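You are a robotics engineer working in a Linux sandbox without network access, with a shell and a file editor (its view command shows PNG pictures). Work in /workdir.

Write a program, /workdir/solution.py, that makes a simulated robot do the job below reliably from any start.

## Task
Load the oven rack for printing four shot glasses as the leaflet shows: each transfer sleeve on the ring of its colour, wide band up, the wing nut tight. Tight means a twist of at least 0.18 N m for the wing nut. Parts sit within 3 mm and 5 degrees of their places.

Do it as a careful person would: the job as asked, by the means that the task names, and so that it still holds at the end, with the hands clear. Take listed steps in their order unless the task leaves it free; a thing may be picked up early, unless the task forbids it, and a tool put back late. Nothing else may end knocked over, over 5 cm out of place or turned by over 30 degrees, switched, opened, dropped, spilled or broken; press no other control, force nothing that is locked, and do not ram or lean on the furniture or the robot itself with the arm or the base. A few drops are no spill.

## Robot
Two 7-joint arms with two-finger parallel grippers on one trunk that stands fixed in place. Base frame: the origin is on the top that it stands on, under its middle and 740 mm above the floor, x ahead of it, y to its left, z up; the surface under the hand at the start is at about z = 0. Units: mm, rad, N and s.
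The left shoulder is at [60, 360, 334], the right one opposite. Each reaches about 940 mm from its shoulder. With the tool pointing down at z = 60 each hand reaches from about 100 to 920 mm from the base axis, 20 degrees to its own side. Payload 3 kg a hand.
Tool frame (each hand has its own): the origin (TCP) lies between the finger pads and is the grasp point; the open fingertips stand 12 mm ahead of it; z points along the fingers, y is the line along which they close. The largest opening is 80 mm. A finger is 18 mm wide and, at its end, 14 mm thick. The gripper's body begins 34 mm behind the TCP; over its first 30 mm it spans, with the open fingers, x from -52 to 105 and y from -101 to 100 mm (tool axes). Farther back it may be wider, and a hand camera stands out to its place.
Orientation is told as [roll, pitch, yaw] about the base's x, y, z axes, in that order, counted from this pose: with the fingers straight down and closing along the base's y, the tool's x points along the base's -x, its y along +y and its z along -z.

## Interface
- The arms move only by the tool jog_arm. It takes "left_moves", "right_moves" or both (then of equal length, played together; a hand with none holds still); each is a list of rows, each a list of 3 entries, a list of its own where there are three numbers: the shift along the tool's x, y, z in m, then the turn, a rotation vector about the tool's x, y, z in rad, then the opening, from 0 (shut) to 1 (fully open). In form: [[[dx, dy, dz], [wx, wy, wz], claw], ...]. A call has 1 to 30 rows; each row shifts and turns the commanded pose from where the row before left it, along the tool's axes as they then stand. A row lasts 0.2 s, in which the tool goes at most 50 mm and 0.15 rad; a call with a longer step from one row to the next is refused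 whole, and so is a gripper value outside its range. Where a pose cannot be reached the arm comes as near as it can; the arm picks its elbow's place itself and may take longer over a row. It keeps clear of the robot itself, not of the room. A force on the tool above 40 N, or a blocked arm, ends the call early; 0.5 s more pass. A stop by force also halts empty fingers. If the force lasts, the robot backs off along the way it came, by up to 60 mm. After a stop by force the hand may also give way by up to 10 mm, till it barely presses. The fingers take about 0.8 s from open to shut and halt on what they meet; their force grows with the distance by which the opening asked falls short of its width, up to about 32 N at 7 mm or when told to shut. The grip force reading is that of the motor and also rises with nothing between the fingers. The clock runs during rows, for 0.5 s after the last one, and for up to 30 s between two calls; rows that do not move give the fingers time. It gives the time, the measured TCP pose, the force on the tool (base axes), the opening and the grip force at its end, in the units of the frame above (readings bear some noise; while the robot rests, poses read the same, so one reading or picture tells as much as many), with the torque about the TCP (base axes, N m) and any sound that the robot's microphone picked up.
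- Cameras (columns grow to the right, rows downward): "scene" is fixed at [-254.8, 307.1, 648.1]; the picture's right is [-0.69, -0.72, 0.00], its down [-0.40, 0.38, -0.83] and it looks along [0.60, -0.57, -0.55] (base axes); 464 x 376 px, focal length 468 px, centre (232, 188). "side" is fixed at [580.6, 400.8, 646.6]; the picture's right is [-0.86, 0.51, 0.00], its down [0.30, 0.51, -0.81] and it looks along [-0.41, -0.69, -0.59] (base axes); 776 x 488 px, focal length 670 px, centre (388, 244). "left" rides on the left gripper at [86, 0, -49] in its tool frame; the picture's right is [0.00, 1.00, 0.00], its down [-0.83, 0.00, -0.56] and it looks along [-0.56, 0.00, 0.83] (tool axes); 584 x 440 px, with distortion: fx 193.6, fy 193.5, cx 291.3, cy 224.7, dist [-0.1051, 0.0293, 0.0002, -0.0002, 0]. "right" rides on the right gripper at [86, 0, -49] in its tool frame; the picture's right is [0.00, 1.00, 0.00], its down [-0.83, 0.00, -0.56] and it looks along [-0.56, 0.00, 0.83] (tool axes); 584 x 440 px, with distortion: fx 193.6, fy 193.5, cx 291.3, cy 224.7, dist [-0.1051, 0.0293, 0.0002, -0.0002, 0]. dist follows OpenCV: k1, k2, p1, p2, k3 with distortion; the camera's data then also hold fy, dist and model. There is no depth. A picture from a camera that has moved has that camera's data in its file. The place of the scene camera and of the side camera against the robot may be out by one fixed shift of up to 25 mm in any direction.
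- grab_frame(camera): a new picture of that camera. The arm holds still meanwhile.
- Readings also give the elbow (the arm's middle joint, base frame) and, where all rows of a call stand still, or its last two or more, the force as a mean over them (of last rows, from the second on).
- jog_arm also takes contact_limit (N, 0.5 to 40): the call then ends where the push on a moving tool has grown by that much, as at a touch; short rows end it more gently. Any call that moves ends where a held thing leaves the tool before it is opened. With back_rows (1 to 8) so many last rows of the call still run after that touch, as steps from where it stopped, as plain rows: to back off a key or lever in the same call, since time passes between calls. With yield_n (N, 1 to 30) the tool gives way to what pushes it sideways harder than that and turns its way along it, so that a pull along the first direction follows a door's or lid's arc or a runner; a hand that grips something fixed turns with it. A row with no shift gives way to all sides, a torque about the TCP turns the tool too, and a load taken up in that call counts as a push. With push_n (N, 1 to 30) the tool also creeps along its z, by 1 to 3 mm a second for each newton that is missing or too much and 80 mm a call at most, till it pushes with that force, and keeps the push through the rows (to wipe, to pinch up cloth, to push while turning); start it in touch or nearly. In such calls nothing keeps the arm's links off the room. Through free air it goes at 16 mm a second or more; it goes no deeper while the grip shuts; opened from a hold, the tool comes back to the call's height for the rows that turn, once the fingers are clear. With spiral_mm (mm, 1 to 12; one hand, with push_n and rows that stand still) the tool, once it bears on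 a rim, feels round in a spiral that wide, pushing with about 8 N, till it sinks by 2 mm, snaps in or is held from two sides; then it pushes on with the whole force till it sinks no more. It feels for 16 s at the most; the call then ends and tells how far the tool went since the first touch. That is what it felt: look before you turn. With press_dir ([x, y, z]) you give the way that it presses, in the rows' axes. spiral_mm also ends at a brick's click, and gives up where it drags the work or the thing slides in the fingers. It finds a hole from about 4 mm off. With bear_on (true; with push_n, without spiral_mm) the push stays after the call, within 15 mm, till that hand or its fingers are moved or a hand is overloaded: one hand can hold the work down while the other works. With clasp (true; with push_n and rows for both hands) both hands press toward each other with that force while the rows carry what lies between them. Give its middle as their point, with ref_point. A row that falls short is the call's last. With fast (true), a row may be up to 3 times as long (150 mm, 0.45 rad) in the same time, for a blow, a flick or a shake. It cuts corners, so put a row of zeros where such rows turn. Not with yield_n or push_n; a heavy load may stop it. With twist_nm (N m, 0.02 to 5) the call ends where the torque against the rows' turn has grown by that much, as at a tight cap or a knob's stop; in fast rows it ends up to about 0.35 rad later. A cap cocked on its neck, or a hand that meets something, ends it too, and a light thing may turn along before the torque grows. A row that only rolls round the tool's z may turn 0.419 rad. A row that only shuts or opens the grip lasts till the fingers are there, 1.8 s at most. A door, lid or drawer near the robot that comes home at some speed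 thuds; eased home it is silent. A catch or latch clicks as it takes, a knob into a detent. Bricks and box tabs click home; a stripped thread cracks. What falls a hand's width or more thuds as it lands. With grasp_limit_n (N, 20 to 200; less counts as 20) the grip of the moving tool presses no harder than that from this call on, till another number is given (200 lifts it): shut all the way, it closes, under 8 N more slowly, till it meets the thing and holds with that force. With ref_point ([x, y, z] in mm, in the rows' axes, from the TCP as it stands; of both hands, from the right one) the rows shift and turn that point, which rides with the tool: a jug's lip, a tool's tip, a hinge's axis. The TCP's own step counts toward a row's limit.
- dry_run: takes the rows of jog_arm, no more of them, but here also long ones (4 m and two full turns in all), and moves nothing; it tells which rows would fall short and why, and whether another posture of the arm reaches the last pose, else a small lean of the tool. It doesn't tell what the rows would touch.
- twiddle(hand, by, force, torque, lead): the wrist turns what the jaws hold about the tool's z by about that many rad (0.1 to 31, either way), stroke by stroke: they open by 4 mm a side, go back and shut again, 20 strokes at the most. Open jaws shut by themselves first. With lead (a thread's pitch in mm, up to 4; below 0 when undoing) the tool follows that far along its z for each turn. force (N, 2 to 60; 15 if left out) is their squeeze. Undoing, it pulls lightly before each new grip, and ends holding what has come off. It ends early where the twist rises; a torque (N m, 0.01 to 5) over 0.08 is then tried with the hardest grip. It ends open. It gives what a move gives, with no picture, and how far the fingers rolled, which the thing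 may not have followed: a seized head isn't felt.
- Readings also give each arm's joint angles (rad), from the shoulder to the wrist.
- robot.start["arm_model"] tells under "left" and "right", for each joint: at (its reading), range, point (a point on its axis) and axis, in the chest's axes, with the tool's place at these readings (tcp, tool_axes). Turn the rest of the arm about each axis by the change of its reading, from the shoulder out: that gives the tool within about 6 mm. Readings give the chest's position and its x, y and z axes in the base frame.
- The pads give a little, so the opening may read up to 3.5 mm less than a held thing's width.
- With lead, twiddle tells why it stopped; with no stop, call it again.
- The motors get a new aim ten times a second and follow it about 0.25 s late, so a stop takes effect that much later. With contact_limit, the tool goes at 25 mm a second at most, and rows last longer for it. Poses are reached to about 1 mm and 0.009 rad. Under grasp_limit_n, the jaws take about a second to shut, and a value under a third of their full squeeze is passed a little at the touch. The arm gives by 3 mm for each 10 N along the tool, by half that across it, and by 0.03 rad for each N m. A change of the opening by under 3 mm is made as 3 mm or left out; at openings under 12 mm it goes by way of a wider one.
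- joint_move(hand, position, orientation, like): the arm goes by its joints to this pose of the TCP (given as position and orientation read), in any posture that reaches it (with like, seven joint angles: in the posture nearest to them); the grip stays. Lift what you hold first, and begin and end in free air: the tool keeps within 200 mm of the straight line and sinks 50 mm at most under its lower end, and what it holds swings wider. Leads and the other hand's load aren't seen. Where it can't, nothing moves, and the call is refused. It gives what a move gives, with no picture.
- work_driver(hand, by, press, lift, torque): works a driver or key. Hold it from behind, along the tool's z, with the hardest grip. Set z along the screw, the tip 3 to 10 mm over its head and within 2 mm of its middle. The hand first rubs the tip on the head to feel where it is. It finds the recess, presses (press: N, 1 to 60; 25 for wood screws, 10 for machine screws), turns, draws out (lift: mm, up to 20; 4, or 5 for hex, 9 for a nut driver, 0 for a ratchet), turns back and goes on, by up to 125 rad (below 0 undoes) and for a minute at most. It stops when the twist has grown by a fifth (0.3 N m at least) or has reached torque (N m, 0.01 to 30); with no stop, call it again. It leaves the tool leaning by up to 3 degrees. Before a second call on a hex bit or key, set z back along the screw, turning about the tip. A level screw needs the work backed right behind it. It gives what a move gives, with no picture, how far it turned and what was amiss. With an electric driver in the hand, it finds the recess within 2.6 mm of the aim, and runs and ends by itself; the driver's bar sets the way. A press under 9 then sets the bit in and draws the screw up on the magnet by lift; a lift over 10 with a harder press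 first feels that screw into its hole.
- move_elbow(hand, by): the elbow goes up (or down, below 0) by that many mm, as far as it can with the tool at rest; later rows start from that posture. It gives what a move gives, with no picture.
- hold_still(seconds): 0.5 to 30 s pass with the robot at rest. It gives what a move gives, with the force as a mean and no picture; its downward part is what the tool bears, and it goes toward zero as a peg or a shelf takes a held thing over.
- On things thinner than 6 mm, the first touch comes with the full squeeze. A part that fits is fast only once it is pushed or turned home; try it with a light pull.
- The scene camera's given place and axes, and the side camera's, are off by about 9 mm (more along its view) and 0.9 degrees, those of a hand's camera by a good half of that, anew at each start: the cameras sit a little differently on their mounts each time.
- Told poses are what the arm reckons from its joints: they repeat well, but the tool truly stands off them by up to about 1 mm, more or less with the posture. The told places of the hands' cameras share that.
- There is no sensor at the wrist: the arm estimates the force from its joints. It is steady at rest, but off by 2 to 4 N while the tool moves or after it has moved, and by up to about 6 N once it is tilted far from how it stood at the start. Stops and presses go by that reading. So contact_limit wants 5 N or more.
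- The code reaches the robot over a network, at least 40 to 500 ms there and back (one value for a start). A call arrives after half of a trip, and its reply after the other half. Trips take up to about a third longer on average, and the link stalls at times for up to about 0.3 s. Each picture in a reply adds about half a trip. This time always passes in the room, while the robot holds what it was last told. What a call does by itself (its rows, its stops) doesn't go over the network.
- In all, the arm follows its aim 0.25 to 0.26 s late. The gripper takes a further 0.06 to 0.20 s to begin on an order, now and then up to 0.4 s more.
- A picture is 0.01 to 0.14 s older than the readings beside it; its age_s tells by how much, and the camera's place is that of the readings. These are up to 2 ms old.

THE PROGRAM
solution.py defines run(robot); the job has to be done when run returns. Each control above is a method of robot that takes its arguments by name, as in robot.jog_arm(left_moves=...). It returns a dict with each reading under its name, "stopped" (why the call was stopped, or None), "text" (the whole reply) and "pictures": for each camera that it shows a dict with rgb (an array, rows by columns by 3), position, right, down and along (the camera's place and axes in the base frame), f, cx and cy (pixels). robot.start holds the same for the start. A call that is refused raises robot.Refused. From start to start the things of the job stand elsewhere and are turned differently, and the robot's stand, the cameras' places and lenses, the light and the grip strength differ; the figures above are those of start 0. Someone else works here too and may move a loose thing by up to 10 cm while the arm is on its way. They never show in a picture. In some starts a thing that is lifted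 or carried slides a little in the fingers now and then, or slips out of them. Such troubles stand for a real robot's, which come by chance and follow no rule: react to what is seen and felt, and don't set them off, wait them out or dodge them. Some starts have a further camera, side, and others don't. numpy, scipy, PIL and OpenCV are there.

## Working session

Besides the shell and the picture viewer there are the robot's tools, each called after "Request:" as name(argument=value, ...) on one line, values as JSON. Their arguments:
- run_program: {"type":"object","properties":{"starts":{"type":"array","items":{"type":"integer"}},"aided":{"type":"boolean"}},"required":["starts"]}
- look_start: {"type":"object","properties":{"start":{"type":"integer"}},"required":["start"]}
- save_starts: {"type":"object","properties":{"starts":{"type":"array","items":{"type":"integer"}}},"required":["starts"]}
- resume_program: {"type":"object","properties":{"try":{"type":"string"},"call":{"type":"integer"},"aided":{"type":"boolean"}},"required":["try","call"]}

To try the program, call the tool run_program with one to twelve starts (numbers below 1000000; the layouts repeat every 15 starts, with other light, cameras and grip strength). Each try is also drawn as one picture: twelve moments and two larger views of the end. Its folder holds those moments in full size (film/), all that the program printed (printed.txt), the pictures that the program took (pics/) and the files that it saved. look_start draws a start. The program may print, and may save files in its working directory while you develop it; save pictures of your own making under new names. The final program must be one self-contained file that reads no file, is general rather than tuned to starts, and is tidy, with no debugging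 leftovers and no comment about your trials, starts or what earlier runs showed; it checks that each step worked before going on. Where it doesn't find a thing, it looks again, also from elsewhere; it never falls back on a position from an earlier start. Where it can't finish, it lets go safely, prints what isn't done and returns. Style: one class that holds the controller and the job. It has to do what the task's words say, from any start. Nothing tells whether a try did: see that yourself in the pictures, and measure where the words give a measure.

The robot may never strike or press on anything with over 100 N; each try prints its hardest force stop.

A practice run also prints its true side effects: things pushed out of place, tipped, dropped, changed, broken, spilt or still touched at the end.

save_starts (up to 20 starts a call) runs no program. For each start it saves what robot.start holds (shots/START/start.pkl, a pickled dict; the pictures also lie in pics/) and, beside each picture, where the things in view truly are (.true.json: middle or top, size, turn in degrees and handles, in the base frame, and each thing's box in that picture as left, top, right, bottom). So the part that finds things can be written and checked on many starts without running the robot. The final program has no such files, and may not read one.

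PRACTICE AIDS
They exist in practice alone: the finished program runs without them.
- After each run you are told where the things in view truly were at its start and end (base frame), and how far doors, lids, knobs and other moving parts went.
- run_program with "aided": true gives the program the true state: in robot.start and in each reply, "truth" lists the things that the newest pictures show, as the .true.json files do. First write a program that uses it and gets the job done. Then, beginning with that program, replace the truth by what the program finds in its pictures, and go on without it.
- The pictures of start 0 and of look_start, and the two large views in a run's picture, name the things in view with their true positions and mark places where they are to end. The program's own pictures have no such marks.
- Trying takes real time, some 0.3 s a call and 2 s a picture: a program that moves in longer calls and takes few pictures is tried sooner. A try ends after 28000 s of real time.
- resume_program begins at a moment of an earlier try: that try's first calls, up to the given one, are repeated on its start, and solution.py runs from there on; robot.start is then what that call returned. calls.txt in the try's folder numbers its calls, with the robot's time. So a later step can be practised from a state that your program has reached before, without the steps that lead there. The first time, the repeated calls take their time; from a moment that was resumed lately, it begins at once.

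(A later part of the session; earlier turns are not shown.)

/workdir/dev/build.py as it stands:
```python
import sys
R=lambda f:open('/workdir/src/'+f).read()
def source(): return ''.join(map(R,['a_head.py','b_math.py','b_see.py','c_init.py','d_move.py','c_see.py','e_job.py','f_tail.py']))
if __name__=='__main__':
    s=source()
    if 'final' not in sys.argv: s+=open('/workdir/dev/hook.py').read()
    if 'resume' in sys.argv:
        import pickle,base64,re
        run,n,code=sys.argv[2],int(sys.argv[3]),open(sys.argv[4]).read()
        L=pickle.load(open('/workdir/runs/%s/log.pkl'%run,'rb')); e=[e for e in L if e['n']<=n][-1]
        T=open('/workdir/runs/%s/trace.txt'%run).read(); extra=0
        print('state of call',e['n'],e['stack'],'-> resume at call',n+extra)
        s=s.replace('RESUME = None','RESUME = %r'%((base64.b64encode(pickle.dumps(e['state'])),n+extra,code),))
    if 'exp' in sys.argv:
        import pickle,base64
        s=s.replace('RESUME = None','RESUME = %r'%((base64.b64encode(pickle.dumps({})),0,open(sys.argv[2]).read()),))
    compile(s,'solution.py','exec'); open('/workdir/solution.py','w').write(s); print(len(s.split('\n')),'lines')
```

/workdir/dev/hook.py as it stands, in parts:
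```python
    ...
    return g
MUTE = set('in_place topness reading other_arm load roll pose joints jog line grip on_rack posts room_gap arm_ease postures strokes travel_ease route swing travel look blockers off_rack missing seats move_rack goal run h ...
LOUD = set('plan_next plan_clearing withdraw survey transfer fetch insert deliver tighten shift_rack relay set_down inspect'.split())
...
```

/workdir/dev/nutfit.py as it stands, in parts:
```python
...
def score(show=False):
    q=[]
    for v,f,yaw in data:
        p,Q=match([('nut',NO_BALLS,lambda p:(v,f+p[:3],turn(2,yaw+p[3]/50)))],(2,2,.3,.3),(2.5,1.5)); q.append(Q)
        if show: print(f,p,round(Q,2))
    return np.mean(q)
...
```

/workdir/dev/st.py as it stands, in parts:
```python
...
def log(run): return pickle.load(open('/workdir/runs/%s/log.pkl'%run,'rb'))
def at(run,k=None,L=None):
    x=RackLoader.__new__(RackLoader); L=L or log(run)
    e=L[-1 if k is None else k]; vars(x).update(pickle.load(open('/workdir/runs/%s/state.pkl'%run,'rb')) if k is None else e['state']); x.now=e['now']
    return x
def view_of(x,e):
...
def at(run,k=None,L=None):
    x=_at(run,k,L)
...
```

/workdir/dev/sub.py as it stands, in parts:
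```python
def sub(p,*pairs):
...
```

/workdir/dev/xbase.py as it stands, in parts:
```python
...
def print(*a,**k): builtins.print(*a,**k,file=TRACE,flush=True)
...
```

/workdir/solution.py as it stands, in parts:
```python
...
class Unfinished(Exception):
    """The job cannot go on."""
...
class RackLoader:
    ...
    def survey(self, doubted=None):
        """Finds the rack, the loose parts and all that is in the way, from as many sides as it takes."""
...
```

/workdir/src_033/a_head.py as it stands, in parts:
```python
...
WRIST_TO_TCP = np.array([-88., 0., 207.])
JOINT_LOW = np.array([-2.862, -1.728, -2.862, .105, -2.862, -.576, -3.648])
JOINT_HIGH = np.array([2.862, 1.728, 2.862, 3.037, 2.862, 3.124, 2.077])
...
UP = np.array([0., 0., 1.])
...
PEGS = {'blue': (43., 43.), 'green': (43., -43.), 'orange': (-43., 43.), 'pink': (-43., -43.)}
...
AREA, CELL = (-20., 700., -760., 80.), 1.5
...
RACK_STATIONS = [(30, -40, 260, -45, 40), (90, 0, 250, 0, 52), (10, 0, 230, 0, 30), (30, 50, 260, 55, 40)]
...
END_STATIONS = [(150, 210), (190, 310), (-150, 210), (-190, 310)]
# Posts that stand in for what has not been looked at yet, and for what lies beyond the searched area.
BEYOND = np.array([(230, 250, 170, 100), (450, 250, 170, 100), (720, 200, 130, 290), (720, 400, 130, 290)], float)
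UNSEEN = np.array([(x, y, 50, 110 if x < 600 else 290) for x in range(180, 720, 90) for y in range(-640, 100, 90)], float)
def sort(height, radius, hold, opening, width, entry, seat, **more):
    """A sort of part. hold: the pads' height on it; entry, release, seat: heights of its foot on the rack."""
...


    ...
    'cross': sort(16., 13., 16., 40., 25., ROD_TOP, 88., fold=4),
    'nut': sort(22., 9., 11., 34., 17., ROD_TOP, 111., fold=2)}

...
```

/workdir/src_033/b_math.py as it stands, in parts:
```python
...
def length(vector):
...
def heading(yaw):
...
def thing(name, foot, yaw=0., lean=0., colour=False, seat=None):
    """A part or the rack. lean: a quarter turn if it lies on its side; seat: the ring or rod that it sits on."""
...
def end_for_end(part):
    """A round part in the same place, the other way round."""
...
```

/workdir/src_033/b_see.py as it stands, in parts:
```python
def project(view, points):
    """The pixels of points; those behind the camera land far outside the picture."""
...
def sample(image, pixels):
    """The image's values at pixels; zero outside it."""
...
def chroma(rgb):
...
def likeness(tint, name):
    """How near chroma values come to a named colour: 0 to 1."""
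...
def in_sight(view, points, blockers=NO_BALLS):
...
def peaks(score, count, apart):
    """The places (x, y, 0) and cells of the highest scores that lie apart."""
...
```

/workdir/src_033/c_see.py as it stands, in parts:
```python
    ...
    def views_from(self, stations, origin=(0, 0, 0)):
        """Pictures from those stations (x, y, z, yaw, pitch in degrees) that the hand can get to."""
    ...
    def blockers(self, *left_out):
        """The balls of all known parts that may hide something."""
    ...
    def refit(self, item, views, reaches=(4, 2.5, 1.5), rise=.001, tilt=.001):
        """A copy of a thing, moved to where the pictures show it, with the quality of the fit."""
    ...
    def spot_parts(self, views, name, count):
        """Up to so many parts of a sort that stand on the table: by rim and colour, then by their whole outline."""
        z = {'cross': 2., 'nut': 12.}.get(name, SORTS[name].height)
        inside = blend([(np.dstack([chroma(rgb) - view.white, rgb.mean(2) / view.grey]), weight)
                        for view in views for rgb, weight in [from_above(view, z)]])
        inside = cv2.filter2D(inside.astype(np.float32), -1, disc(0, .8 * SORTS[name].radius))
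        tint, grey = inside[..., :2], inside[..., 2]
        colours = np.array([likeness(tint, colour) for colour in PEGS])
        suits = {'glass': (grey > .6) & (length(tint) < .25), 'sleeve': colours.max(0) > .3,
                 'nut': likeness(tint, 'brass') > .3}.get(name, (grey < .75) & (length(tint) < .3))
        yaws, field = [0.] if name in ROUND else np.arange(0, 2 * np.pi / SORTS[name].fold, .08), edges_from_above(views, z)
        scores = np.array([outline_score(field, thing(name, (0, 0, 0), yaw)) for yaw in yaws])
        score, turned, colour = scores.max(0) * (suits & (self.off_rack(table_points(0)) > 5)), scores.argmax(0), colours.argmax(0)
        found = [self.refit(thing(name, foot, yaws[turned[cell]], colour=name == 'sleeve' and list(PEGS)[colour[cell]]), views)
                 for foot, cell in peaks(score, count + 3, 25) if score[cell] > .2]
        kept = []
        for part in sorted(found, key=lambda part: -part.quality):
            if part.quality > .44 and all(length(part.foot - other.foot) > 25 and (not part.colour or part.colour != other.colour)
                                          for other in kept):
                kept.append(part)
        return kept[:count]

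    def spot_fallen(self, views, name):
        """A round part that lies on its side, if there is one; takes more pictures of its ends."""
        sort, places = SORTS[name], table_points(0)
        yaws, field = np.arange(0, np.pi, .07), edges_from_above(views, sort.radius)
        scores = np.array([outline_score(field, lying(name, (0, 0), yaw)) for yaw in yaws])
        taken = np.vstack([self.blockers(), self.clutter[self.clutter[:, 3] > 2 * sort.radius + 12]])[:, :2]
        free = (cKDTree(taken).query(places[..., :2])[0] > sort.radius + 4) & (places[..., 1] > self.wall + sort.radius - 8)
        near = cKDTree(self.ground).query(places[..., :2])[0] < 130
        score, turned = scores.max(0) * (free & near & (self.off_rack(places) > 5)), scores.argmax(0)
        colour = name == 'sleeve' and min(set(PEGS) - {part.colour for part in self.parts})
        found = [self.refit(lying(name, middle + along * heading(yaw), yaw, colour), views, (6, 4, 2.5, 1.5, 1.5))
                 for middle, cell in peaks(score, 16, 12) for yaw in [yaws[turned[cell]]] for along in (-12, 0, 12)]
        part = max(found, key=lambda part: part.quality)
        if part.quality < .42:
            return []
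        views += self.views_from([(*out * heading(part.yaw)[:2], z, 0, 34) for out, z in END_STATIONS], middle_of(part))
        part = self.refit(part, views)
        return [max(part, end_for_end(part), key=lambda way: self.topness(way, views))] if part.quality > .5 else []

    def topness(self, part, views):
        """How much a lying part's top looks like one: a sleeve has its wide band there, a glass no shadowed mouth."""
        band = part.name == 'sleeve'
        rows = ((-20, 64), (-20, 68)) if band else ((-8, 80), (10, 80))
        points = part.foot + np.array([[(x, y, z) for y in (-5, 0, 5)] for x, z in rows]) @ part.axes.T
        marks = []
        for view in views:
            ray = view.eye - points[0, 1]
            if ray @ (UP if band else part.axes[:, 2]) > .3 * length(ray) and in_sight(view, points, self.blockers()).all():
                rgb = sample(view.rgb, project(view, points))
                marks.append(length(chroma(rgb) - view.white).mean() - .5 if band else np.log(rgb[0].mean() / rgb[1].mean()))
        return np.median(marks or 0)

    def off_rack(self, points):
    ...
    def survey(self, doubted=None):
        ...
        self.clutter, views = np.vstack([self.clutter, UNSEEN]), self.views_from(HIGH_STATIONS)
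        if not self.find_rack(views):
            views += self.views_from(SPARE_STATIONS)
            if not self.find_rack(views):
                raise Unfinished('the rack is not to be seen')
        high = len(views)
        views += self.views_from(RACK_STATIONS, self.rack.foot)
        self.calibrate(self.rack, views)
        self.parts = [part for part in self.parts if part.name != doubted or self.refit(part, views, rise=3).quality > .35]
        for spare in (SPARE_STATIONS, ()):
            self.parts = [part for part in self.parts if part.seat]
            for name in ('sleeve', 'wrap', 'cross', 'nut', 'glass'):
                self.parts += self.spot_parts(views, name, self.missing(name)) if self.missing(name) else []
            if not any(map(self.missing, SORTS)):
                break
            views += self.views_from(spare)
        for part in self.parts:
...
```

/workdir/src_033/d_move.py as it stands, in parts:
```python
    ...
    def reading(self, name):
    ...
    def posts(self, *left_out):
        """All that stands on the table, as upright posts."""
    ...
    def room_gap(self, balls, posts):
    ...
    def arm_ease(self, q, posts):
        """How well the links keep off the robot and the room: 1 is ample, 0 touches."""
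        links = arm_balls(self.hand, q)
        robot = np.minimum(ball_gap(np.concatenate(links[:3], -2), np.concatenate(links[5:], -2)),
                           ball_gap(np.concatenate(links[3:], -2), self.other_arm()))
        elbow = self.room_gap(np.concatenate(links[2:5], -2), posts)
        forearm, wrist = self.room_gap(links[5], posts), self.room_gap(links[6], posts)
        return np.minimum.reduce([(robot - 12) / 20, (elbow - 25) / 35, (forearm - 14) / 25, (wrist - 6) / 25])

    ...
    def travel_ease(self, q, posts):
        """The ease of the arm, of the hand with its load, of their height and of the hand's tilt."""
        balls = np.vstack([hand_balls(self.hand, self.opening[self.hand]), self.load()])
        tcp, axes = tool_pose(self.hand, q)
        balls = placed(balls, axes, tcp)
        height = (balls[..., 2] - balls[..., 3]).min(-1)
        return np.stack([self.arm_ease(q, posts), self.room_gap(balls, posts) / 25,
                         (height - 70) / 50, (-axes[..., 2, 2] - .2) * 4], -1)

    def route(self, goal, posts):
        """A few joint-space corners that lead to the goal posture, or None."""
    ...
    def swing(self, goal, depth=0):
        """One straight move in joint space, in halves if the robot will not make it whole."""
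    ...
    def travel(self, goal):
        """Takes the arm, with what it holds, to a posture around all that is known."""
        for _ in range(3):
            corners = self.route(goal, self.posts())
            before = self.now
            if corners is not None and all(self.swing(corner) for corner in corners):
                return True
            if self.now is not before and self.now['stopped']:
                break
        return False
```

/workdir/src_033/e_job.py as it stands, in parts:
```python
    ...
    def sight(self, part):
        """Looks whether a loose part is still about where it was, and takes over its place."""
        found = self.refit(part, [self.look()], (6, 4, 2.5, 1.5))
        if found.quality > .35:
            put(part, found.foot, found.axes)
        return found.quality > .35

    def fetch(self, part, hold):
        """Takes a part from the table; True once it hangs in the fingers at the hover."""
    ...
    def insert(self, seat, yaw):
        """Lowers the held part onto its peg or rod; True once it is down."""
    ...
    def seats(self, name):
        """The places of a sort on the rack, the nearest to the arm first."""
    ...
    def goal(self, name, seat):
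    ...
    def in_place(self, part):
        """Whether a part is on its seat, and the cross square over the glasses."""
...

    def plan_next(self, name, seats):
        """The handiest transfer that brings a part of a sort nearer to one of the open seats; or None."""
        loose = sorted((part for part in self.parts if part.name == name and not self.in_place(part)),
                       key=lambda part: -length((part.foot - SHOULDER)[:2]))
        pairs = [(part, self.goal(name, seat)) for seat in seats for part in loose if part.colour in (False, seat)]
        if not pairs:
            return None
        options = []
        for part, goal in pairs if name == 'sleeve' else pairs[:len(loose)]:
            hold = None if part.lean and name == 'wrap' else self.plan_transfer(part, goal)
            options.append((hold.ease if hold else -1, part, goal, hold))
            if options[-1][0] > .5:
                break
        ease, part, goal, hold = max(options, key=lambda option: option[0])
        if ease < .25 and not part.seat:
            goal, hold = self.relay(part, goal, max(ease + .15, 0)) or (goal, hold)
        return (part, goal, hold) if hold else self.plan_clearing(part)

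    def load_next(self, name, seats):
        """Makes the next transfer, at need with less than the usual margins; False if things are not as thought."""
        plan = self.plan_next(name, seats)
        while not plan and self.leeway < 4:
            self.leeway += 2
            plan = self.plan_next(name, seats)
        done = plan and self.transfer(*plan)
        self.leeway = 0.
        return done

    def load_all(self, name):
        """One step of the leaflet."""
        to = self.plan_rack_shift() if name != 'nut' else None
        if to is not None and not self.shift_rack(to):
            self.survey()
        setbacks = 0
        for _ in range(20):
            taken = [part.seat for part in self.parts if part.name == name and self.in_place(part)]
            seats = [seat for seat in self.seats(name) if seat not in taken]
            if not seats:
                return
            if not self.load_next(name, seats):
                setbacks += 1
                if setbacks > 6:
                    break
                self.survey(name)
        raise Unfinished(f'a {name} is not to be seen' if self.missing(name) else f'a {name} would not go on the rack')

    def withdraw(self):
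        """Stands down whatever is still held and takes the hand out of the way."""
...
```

```bash
cd /workdir; cat > tmp/t35.py <<'EOF'
exec(open('/workdir/dev/st.py').read())
def band(x,sleeve,views):
    marks=[];m2=[]
    for view in views:
        eye = (view.eye - sleeve.foot) @ sleeve.axes - 66 * UP
        rim = 21 * heading(np.arctan2(eye[1], eye[0]) + np.array([-.25, 0, .25]))
        points = sleeve.foot + np.array([rim + 64 * UP, rim + 68 * UP]) @ sleeve.axes.T
        if length(eye[:2]) > .3 * length(eye) and in_sight(view, points, x.blockers(sleeve)).all():
            t=chroma(sample(view.rgb, project(view, points))) - view.white
            marks.append(length(t).mean()); m2.append(likeness(t,sleeve.seat).mean())
    return np.round(marks,2),np.round(m2,2)
for run in sys.argv[1:]:
    L=log(run); k=0
    while k<len(L):
        if 'survey' in L[k]['stack'] and k>14:
            k0=k
            while k<len(L) and 'survey' in L[k]['stack']: k+=1
            if k>=len(L): break
            x=at(run,k,L); vs=[view_of(x,e) for e in L[k0:min(k,k0+12)]]; vs=[v for v in vs if v.eye[2]<290]
            if not vs: continue
            for seat in PEGS:
                names=[p.name for p in x.parts if p.seat==seat]
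                if 'wrap' in names or not names: continue
                s=next((p for p in x.parts if p.seat==seat and p.name=='sleeve'),None) or x.goal('sleeve',seat)
                print(run,k0,seat,names,*band(x,s,vs))
            print('    ',[(p.name,round(float(x.refit(p,vs,rise=3).quality),2)) for p in x.parts if p.seat])
        k+=1
EOF
python tmp/t35.py $(ls runs | grep '^03[23]\|^02[79]') 2>&1 | cut -c1-220 | head -70
```

```text
027_start15 50 blue ['glass'] [0.05 0.04] [0. 0.]
027_start15 50 green ['glass'] [0.08 0.03] [0. 0.]
027_start15 50 orange ['glass', 'sleeve'] [0.94 0.81 0.69] [0.83 0.91 0.98]
027_start15 50 pink ['glass'] [0.09 0.06 0.03] [0. 0. 0.]
     [('glass', 0.64), ('glass', 0.56), ('glass', 0.81), ('glass', 0.78), ('sleeve', 0.69)]
027_start16 20 orange ['glass'] [0.05 0.17 0.2 ] [0.   0.06 0.12]
     [('glass', 0.6)]
027_start19 47 blue ['glass'] [0.05 0.14] [0.   0.02]
027_start19 47 green ['glass'] [0.08 0.08] [0. 0.]
027_start19 47 orange ['glass', 'sleeve'] [0.93 0.74 0.57] [0.9  0.98 0.97]
027_start19 47 pink ['glass'] [0.05 0.11 0.11] [0. 0. 0.]
     [('glass', 0.65), ('glass', 0.64), ('glass', 0.79), ('glass', 0.76), ('sleeve', 0.66)]
027_start19 81 blue ['glass', 'sleeve'] [0.61 0.61] [0.96 0.96]
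027_start19 81 green ['glass'] [0.07 0.09] [0. 0.]
027_start19 81 orange ['glass', 'sleeve'] [0.87 0.77 0.52] [0.97 0.99 0.94]
027_start19 81 pink ['glass', 'sleeve'] [0.53 0.74 0.93] [0.79 0.91 0.96]
     [('glass', 0.62), ('glass', 0.58), ('glass', 0.72), ('glass', 0.72), ('sleeve', 0.66), ('sleeve', 0.73), ('sleeve', 0.61)]
027_start23 63 blue ['glass', 'sleeve'] [0.53 0.38] [0.95 0.58]
027_start23 63 green ['glass'] [0.06 0.03] [0. 0.]
027_start23 63 orange ['glass', 'sleeve'] [0.8  0.76 0.59] [0.98 0.97 0.98]
027_start23 63 pink ['glass', 'sleeve'] [0.43 0.57 0.73] [0.63 0.76 0.98]
     [('glass', 0.6), ('glass', 0.58), ('glass', 0.75), ('glass', 0.75), ('sleeve', 0.59), ('sleeve', 0.63), ('sleeve', 0.49)]
     []
     []
     []
     [('glass', 0.61), ('glass', 0.62), ('glass', 0.69), ('glass', 0.68), ('sleeve', 0.51), ('sleeve', 0.5), ('sleeve', 0.51), ('sleeve', 0.47), ('wrap', 0.55), ('wrap', 0.51), ('wrap', 0.48), ('wrap', 0.5), ('cross', 0.
032_start43 64 blue ['glass', 'sleeve'] [0.65] [0.93]
032_start43 64 green ['glass', 'sleeve'] [0.84] [0.99]
032_start43 64 orange ['glass', 'sleeve'] [0.93 0.75 0.53] [0.83 0.91 0.89]
032_start43 64 pink ['glass'] [0.05 0.03 0.03] [0. 0. 0.]
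     [('glass', 0.53), ('glass', 0.71), ('glass', 0.71), ('glass', 0.75), ('sleeve', 0.74), ('sleeve', 0.59), ('sleeve', 0.59)]
032_start44 49 blue ['glass'] [0.05 0.14] [0.   0.01]
032_start44 49 green ['glass'] [0.05 0.03] [0. 0.]
032_start44 49 orange ['glass'] [0.08 0.12 0.11] [0. 0. 0.]
032_start44 49 pink ['glass', 'sleeve'] [0.63 0.84 0.93] [0.92 0.99 1.  ]
     [('glass', 0.65), ('glass', 0.59), ('glass', 0.73), ('glass', 0.74), ('sleeve', 0.63)]
032_start45 68 blue ['glass', 'sleeve'] [0.5  0.21] [0.93 0.25]
032_start45 68 green ['glass', 'sleeve'] [0.43 0.68] [0.84 0.97]
032_start45 68 orange ['glass', 'sleeve'] [0.91 0.77 0.7 ] [0.87 0.95 0.98]
032_start45 68 pink ['glass'] [0.06 0.06 0.02] [0. 0. 0.]
     [('glass', 0.75), ('glass', 0.62), ('glass', 0.7), ('glass', 0.71), ('sleeve', 0.63), ('sleeve', 0.65), ('sleeve', 0.62)]
032_start47 59 blue ['glass'] [0.01 0.09] [0.   0.02]
032_start47 59 green ['glass'] [0.07 0.03] [0. 0.]
032_start47 59 orange ['glass'] [0.09 0.19 0.1 ] [0.   0.18 0.01]
032_start47 59 pink ['glass'] [0.07 0.07 0.03] [0. 0. 0.]
     [('glass', 0.68), ('glass', 0.66), ('glass', 0.67), ('glass', 0.75)]
     [('glass', 0.69), ('glass', 0.62), ('glass', 0.82), ('glass', 0.83), ('sleeve', 0.59), ('sleeve', 0.52), ('sleeve', 0.5), ('sleeve', 0.57), ('wrap', 0.59), ('wrap', 0.59), ('wrap', 0.55), ('wrap', 0.56)]
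     []
033_start48 38 blue ['glass'] [0.09 0.19] [0.  0.1]
033_start48 38 orange ['glass'] [0.06 0.27 0.23] [0.   0.37 0.22]
033_start48 38 pink ['glass'] [0.12 0.09 0.07] [0.01 0.   0.  ]
     [('glass', 0.56), ('glass', 0.59), ('glass', 0.62)]
033_start49 29 orange ['glass'] [0.05 0.11 0.2 ] [0.   0.02 0.11]
033_start49 29 pink ['glass'] [0.09 0.06 0.01] [0. 0. 0.]
     [('glass', 0.59), ('glass', 0.68)]
     [('glass', 0.61), ('glass', 0.7), ('glass', 0.73), ('glass', 0.78), ('sleeve', 0.62), ('sleeve', 0.58), ('sleeve', 0.49), ('sleeve', 0.56), ('wrap', 0.61), ('wrap', 0.57), ('wrap', 0.57), ('wrap', 0.5), ('cross', 0.
     [('glass', 0.69), ('glass', 0.57), ('glass', 0.78), ('glass', 0.75), ('sleeve', 0.58), ('sleeve', 0.54), ('sleeve', 0.56), ('sleeve', 0.65), ('wrap', 0.57), ('wrap', 0.61), ('wrap', 0.56), ('wrap', 0.46), ('cross', 
033_start53 43 blue ['glass'] [0.05 0.14] [0.   0.01]
033_start53 43 green ['glass'] [0.08 0.04] [0. 0.]
033_start53 43 orange ['glass'] [0.05 0.12 0.1 ] [0.   0.01 0.01]
033_start53 43 pink ['glass'] [0.09 0.08 0.08] [0. 0. 0.]
     [('glass', 0.75), ('glass', 0.73), ('glass', 0.77), ('glass', 0.79)]
033_start56 62 blue ['glass', 'sleeve'] [0.54 0.35] [0.96 0.64]
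033_start56 62 green ['glass', 'sleeve'] [0.5  0.78] [0.86 1.  ]
033_start56 62 orange ['glass', 'sleeve'] [0.95 0.79 0.63] [0.84 0.96 0.98]
033_start56 62 pink ['glass'] [0.1  0.07 0.05] [0. 0. 0.]
     [('glass', 0.62), ('glass', 0.74), ('glass', 0.78), ('glass', 0.72), ('sleeve', 0.71), ('sleeve', 0.59), ('sleeve', 0.66)]
```

```bash
cd /workdir; cat > tmp/p1.py <<'EOF'
import sys; sys.path.insert(0,'/workdir/dev')
from sub import sub
sub('a_head.py', "-2.862, -.576, -3.648])", "-2.862, -.46, -3.648])",
    "sort(22., 9., 11., 34.", "sort(22., 9., 13., 34.")
sub('d_move.py',
"""        forearm, wrist = self.room_gap(links[5], posts), self.room_gap(links[6], posts)
""",
"""        forearm = self.room_gap(links[5], posts)
        wrist = np.minimum(self.room_gap(links[6], posts), links[6][..., 0].min(-1) - BEHIND)
""",
'''"""The ease of the arm, of the hand with its load, of their height and of the hand's tilt."""''',
'''"""The ease of the arm, of the hand with its load, of their height and place, and of the hand's tilt."""''',
"""                         (height - 70) / 50, (-axes[..., 2, 2] - .2) * 4], -1)""",
"""                         (height - 70) / 50, (tcp[..., 0] - AREA[0]) / 50, (-axes[..., 2, 2] - .2) * 4], -1)""",
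'''        """Takes the arm, with what it holds, to a posture around all that is known."""
        for _ in range(3):
            corners = self.route(goal, self.posts())
            before = self.now
            if corners is not None and all(self.swing(corner) for corner in corners):
                return True
            if self.now is not before and self.now['stopped']:
                break
        return False
''',
'''        """Takes the arm, with what it holds, to a posture around all that is known; backs off where it is stopped."""
        for _ in range(3):
            for corner in self.route(goal, self.posts()) or ():
                before, last_corner = self.now, self.reading('joint angles')
                if self.swing(corner):
                    if (corner == goal).all():
                        return True
                elif self.now is before or not self.now['stopped']:
                    break
                else:
                    self.swing(last_corner)
                    return False
        return False
''')
sub('a_head.py', "# Posts that stand in for what has not been looked at yet, and for what lies beyond the searched area.\n",
"# The wrist keeps ahead of this x. Posts stand in for what lies beyond the searched area or has not been looked at yet.\nBEHIND = -110.\n")
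sub('c_see.py',
"""        found = [self.refit(thing(name, foot, yaws[turned[cell]], colour=name == 'sleeve' and list(PEGS)[colour[cell]]), views)
                 for foot, cell in peaks(score, count + 3, 25) if score[cell] > .2]
        kept = []
        for part in sorted(found, key=lambda part: -part.quality):
            if part.quality > .44 and all(length(part.foot - other.foot) > 25 and (not part.colour or part.colour != other.colour)
                                          for other in kept):
                kept.append(part)
        return kept[:count]
""",
"""        found, kept = [], []
        for foot, cell in peaks(score, count + 3, 25):
            part = self.refit(thing(name, foot, yaws[turned[cell]], colour=name == 'sleeve' and list(PEGS)[colour[cell]]), views)
            part.quality += .3 * score[cell]
            if score[cell] > .2 and part.quality > .57:
                found.append(part)
        for part in sorted(found, key=lambda part: -part.quality):
            if all(length(part.foot - other.foot) > 25 and (not part.colour or part.colour != other.colour) for other in kept):
                kept.append(part)
        return kept[:count]
""",
'''    def topness(self, part, views):
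        """How much a lying part's top looks like one: a sleeve has its wide band there, a glass no shadowed mouth."""
        band = part.name == 'sleeve'
        rows = ((-20, 64), (-20, 68)) if band else ((-8, 80), (10, 80))
        points = part.foot + np.array([[(x, y, z) for y in (-5, 0, 5)] for x, z in rows]) @ part.axes.T
        marks = []
        for view in views:
            ray = view.eye - points[0, 1]
            if ray @ (UP if band else part.axes[:, 2]) > .3 * length(ray) and in_sight(view, points, self.blockers()).all():
                rgb = sample(view.rgb, project(view, points))
                marks.append(length(chroma(rgb) - view.white).mean() - .5 if band else np.log(rgb[0].mean() / rgb[1].mean()))
        return np.median(marks or 0)
''',
'''    def top_marks(self, part, views):
        """How much a part's top looks like one in each picture that shows it; above zero if it does.

        A sleeve has its wide coloured band there, and a glass on its side has no shadowed mouth there.
        """
        band, marks = part.name == 'sleeve', []
        for view in views:
            eye = (view.eye - part.foot) @ part.axes - 70 * UP
            if band:
                rim = 21 * heading(np.arctan2(eye[1], eye[0]) + np.array([-.25, 0, .25]))
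                points, facing = np.array([rim + 64 * UP, rim + 68 * UP]), length(eye[:2])
            else:
                points, facing = np.array([[(x, y, 80) for y in (-5, 0, 5)] for x in (-8, 10)]), eye[2]
            points = part.foot + points @ part.axes.T
            if facing > .3 * length(eye) and in_sight(view, points, self.blockers(part)).all():
                rgb = sample(view.rgb, project(view, points))
                marks.append(length(chroma(rgb) - view.white).mean() - .38 if band else np.log(rgb[0].mean() / rgb[1].mean()))
        return marks

    def shows(self, part, views):
        """Whether the pictures bear out a part on its seat. A sleeve hugs its glass and is told by its wide band."""
        if part.name == 'sleeve':
            return max(self.top_marks(part, views), default=1) > 0
        return self.refit(part, views, rise=3).quality > .35
''',
"""        return [max(part, end_for_end(part), key=lambda way: self.topness(way, views))] if part.quality > .5 else []
""",
"""        if part.quality < .5:
            return []
        return [max(part, end_for_end(part), key=lambda way: np.median(self.top_marks(way, views) or 0))]
""",
"part.name != doubted or self.refit(part, views, rise=3).quality > .35]", "part.name != doubted or self.shows(part, views)]")
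sub('e_job.py',
"        return found.quality > .3\n\n    def transfer", "        return found.quality > .25\n\n    def transfer",
'''    def load_all(self, name):
''',
'''    def inspect(self, name):
        """Whether all parts of a sort are seen on their seats from around the rack."""
        views = self.views_from(RACK_STATIONS, self.rack.foot)
        return all(self.shows(part, views) for part in self.parts if part.name == name)

    def load_all(self, name):
''',
"""            if not seats:
                return
            if not self.load_next(name, seats):
""",
"""            if not seats and (name == 'nut' or self.inspect(name)):
                return
            if not seats or not self.load_next(name, seats):
""")
EOF
python tmp/p1.py; sed -i 's/in_place topness /in_place top_marks /' dev/hook.py; python dev/build.py; cat tmp/exp_tip.py
```

```text
1551 lines
for hand in SIDE:
    x.hand = hand
    x.line(np.array([*x.pose()[0][:2], max(x.pose()[0][2], 380)]))
x.travel(PARKED); x.hand = 'right'; x.survey()
try:
  for name, tilt in (('glass', 38), ('sleeve', 42), ('wrap', 55)):
    part = min((p for p in x.parts if p.name == name), key=lambda p: length(p.foot[:2] - (350, -400)))
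    stop = thing(name, part.foot, 0.)
    hold = x.plan_transfer(part, stop)
    if hold and x.fetch(part, hold):
        axes = attitude(hold.pick.yaw, hold.pitch - np.radians(tilt))
        x.line(part.foot + (hold.sort.hold + 45) * UP + 25 * heading(hold.pick.yaw), axes, contact_limit=8)
        x.grip(hold.sort.opening + 8); x.held = None
        x.line(x.pose()[0] + 90 * UP)
    x.survey()
    say('STEP', name, [_brief(p) for p in x.parts if p.lean], x.missing(name))
    x.load_all(name)
except Unfinished as e: say('UNFINISHED', e)
```

```bash
cd /workdir; cat > tmp/p2.py <<'EOF'
import sys; sys.path.insert(0,'/workdir/dev')
from sub import sub
s=open('/workdir/src/e_job.py').read()
a=s.index("        setbacks = 0\n"); b=s.index("        raise Unfinished(f'a {name} is not to be seen'")
s=s[:a]+"""        setbacks = 0
        for _ in range(20):
            if not self.open_seats(name):
                if name == 'nut' or self.inspect(name):
                    return
            elif self.load_next(name):
                continue
            setbacks += 1
            if setbacks > 6:
                break
            self.survey(name)
            if not self.open_seats(name):
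                return
"""+s[b:]
open('/workdir/src/e_job.py','w').write(s)
sub('e_job.py',
'''    def plan_next(self, name, seats):
''','''    def open_seats(self, name):
        taken = [part.seat for part in self.parts if part.name == name and self.in_place(part)]
        return [seat for seat in self.seats(name) if seat not in taken]

    def plan_next(self, name):
''',
"for seat in seats for part in loose", "for seat in self.open_seats(name) for part in loose",
"def load_next(self, name, seats):","def load_next(self, name):",
"""        plan = self.plan_next(name, seats)
        while""","""        plan = self.plan_next(name)
        while""",
"            plan = self.plan_next(name, seats)","            plan = self.plan_next(name)")
EOF
python tmp/p2.py; sed -i 's/in_place top_marks /in_place open_seats top_marks /' dev/hook.py; python dev/build.py; awk 'length>130' solution.py | head -20 | cut -c1-60
```

```text
1557 lines
STAND_ZONE = np.vstack([np.linspace((73, -360, 70, 70), (73,
        score, turned, colour = scores.max(0) * (suits & (se
        """Measures the rack and the held part in one pictur
        pairs = [(part, self.goal(name, seat)) for seat in s
        if hasattr(o, 'name'): return '<%s%s %s y%.0f%s%s%s>
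    def __init__(s, r): s.r = r; s.Refused = r.Refused; s.st
                s.log.append(dict(n=s.n, picture=o['pictures
                        if len(s.log) > 8: say('        TRUT
                ex = {a: b for a, b in k.items() if a not in
                more = {a: b for a, b in o.items() if not a.
                say('      #%d %s %s t%.0f' % (s.n, name[:5]
                    *(['q', np.round(o[h + '_joint angles'],
        if not (name == 'refit' and ('survey' in STACK or 'u
MUTE = set('in_place open_seats top_marks reading other_arm 
LOUD = set('plan_next plan_clearing withdraw survey transfer
            import base64; vars(x).update(pickle.loads(base6
        pickle.dump(rec.log, open('log.pkl', 'wb')); pickle.
```

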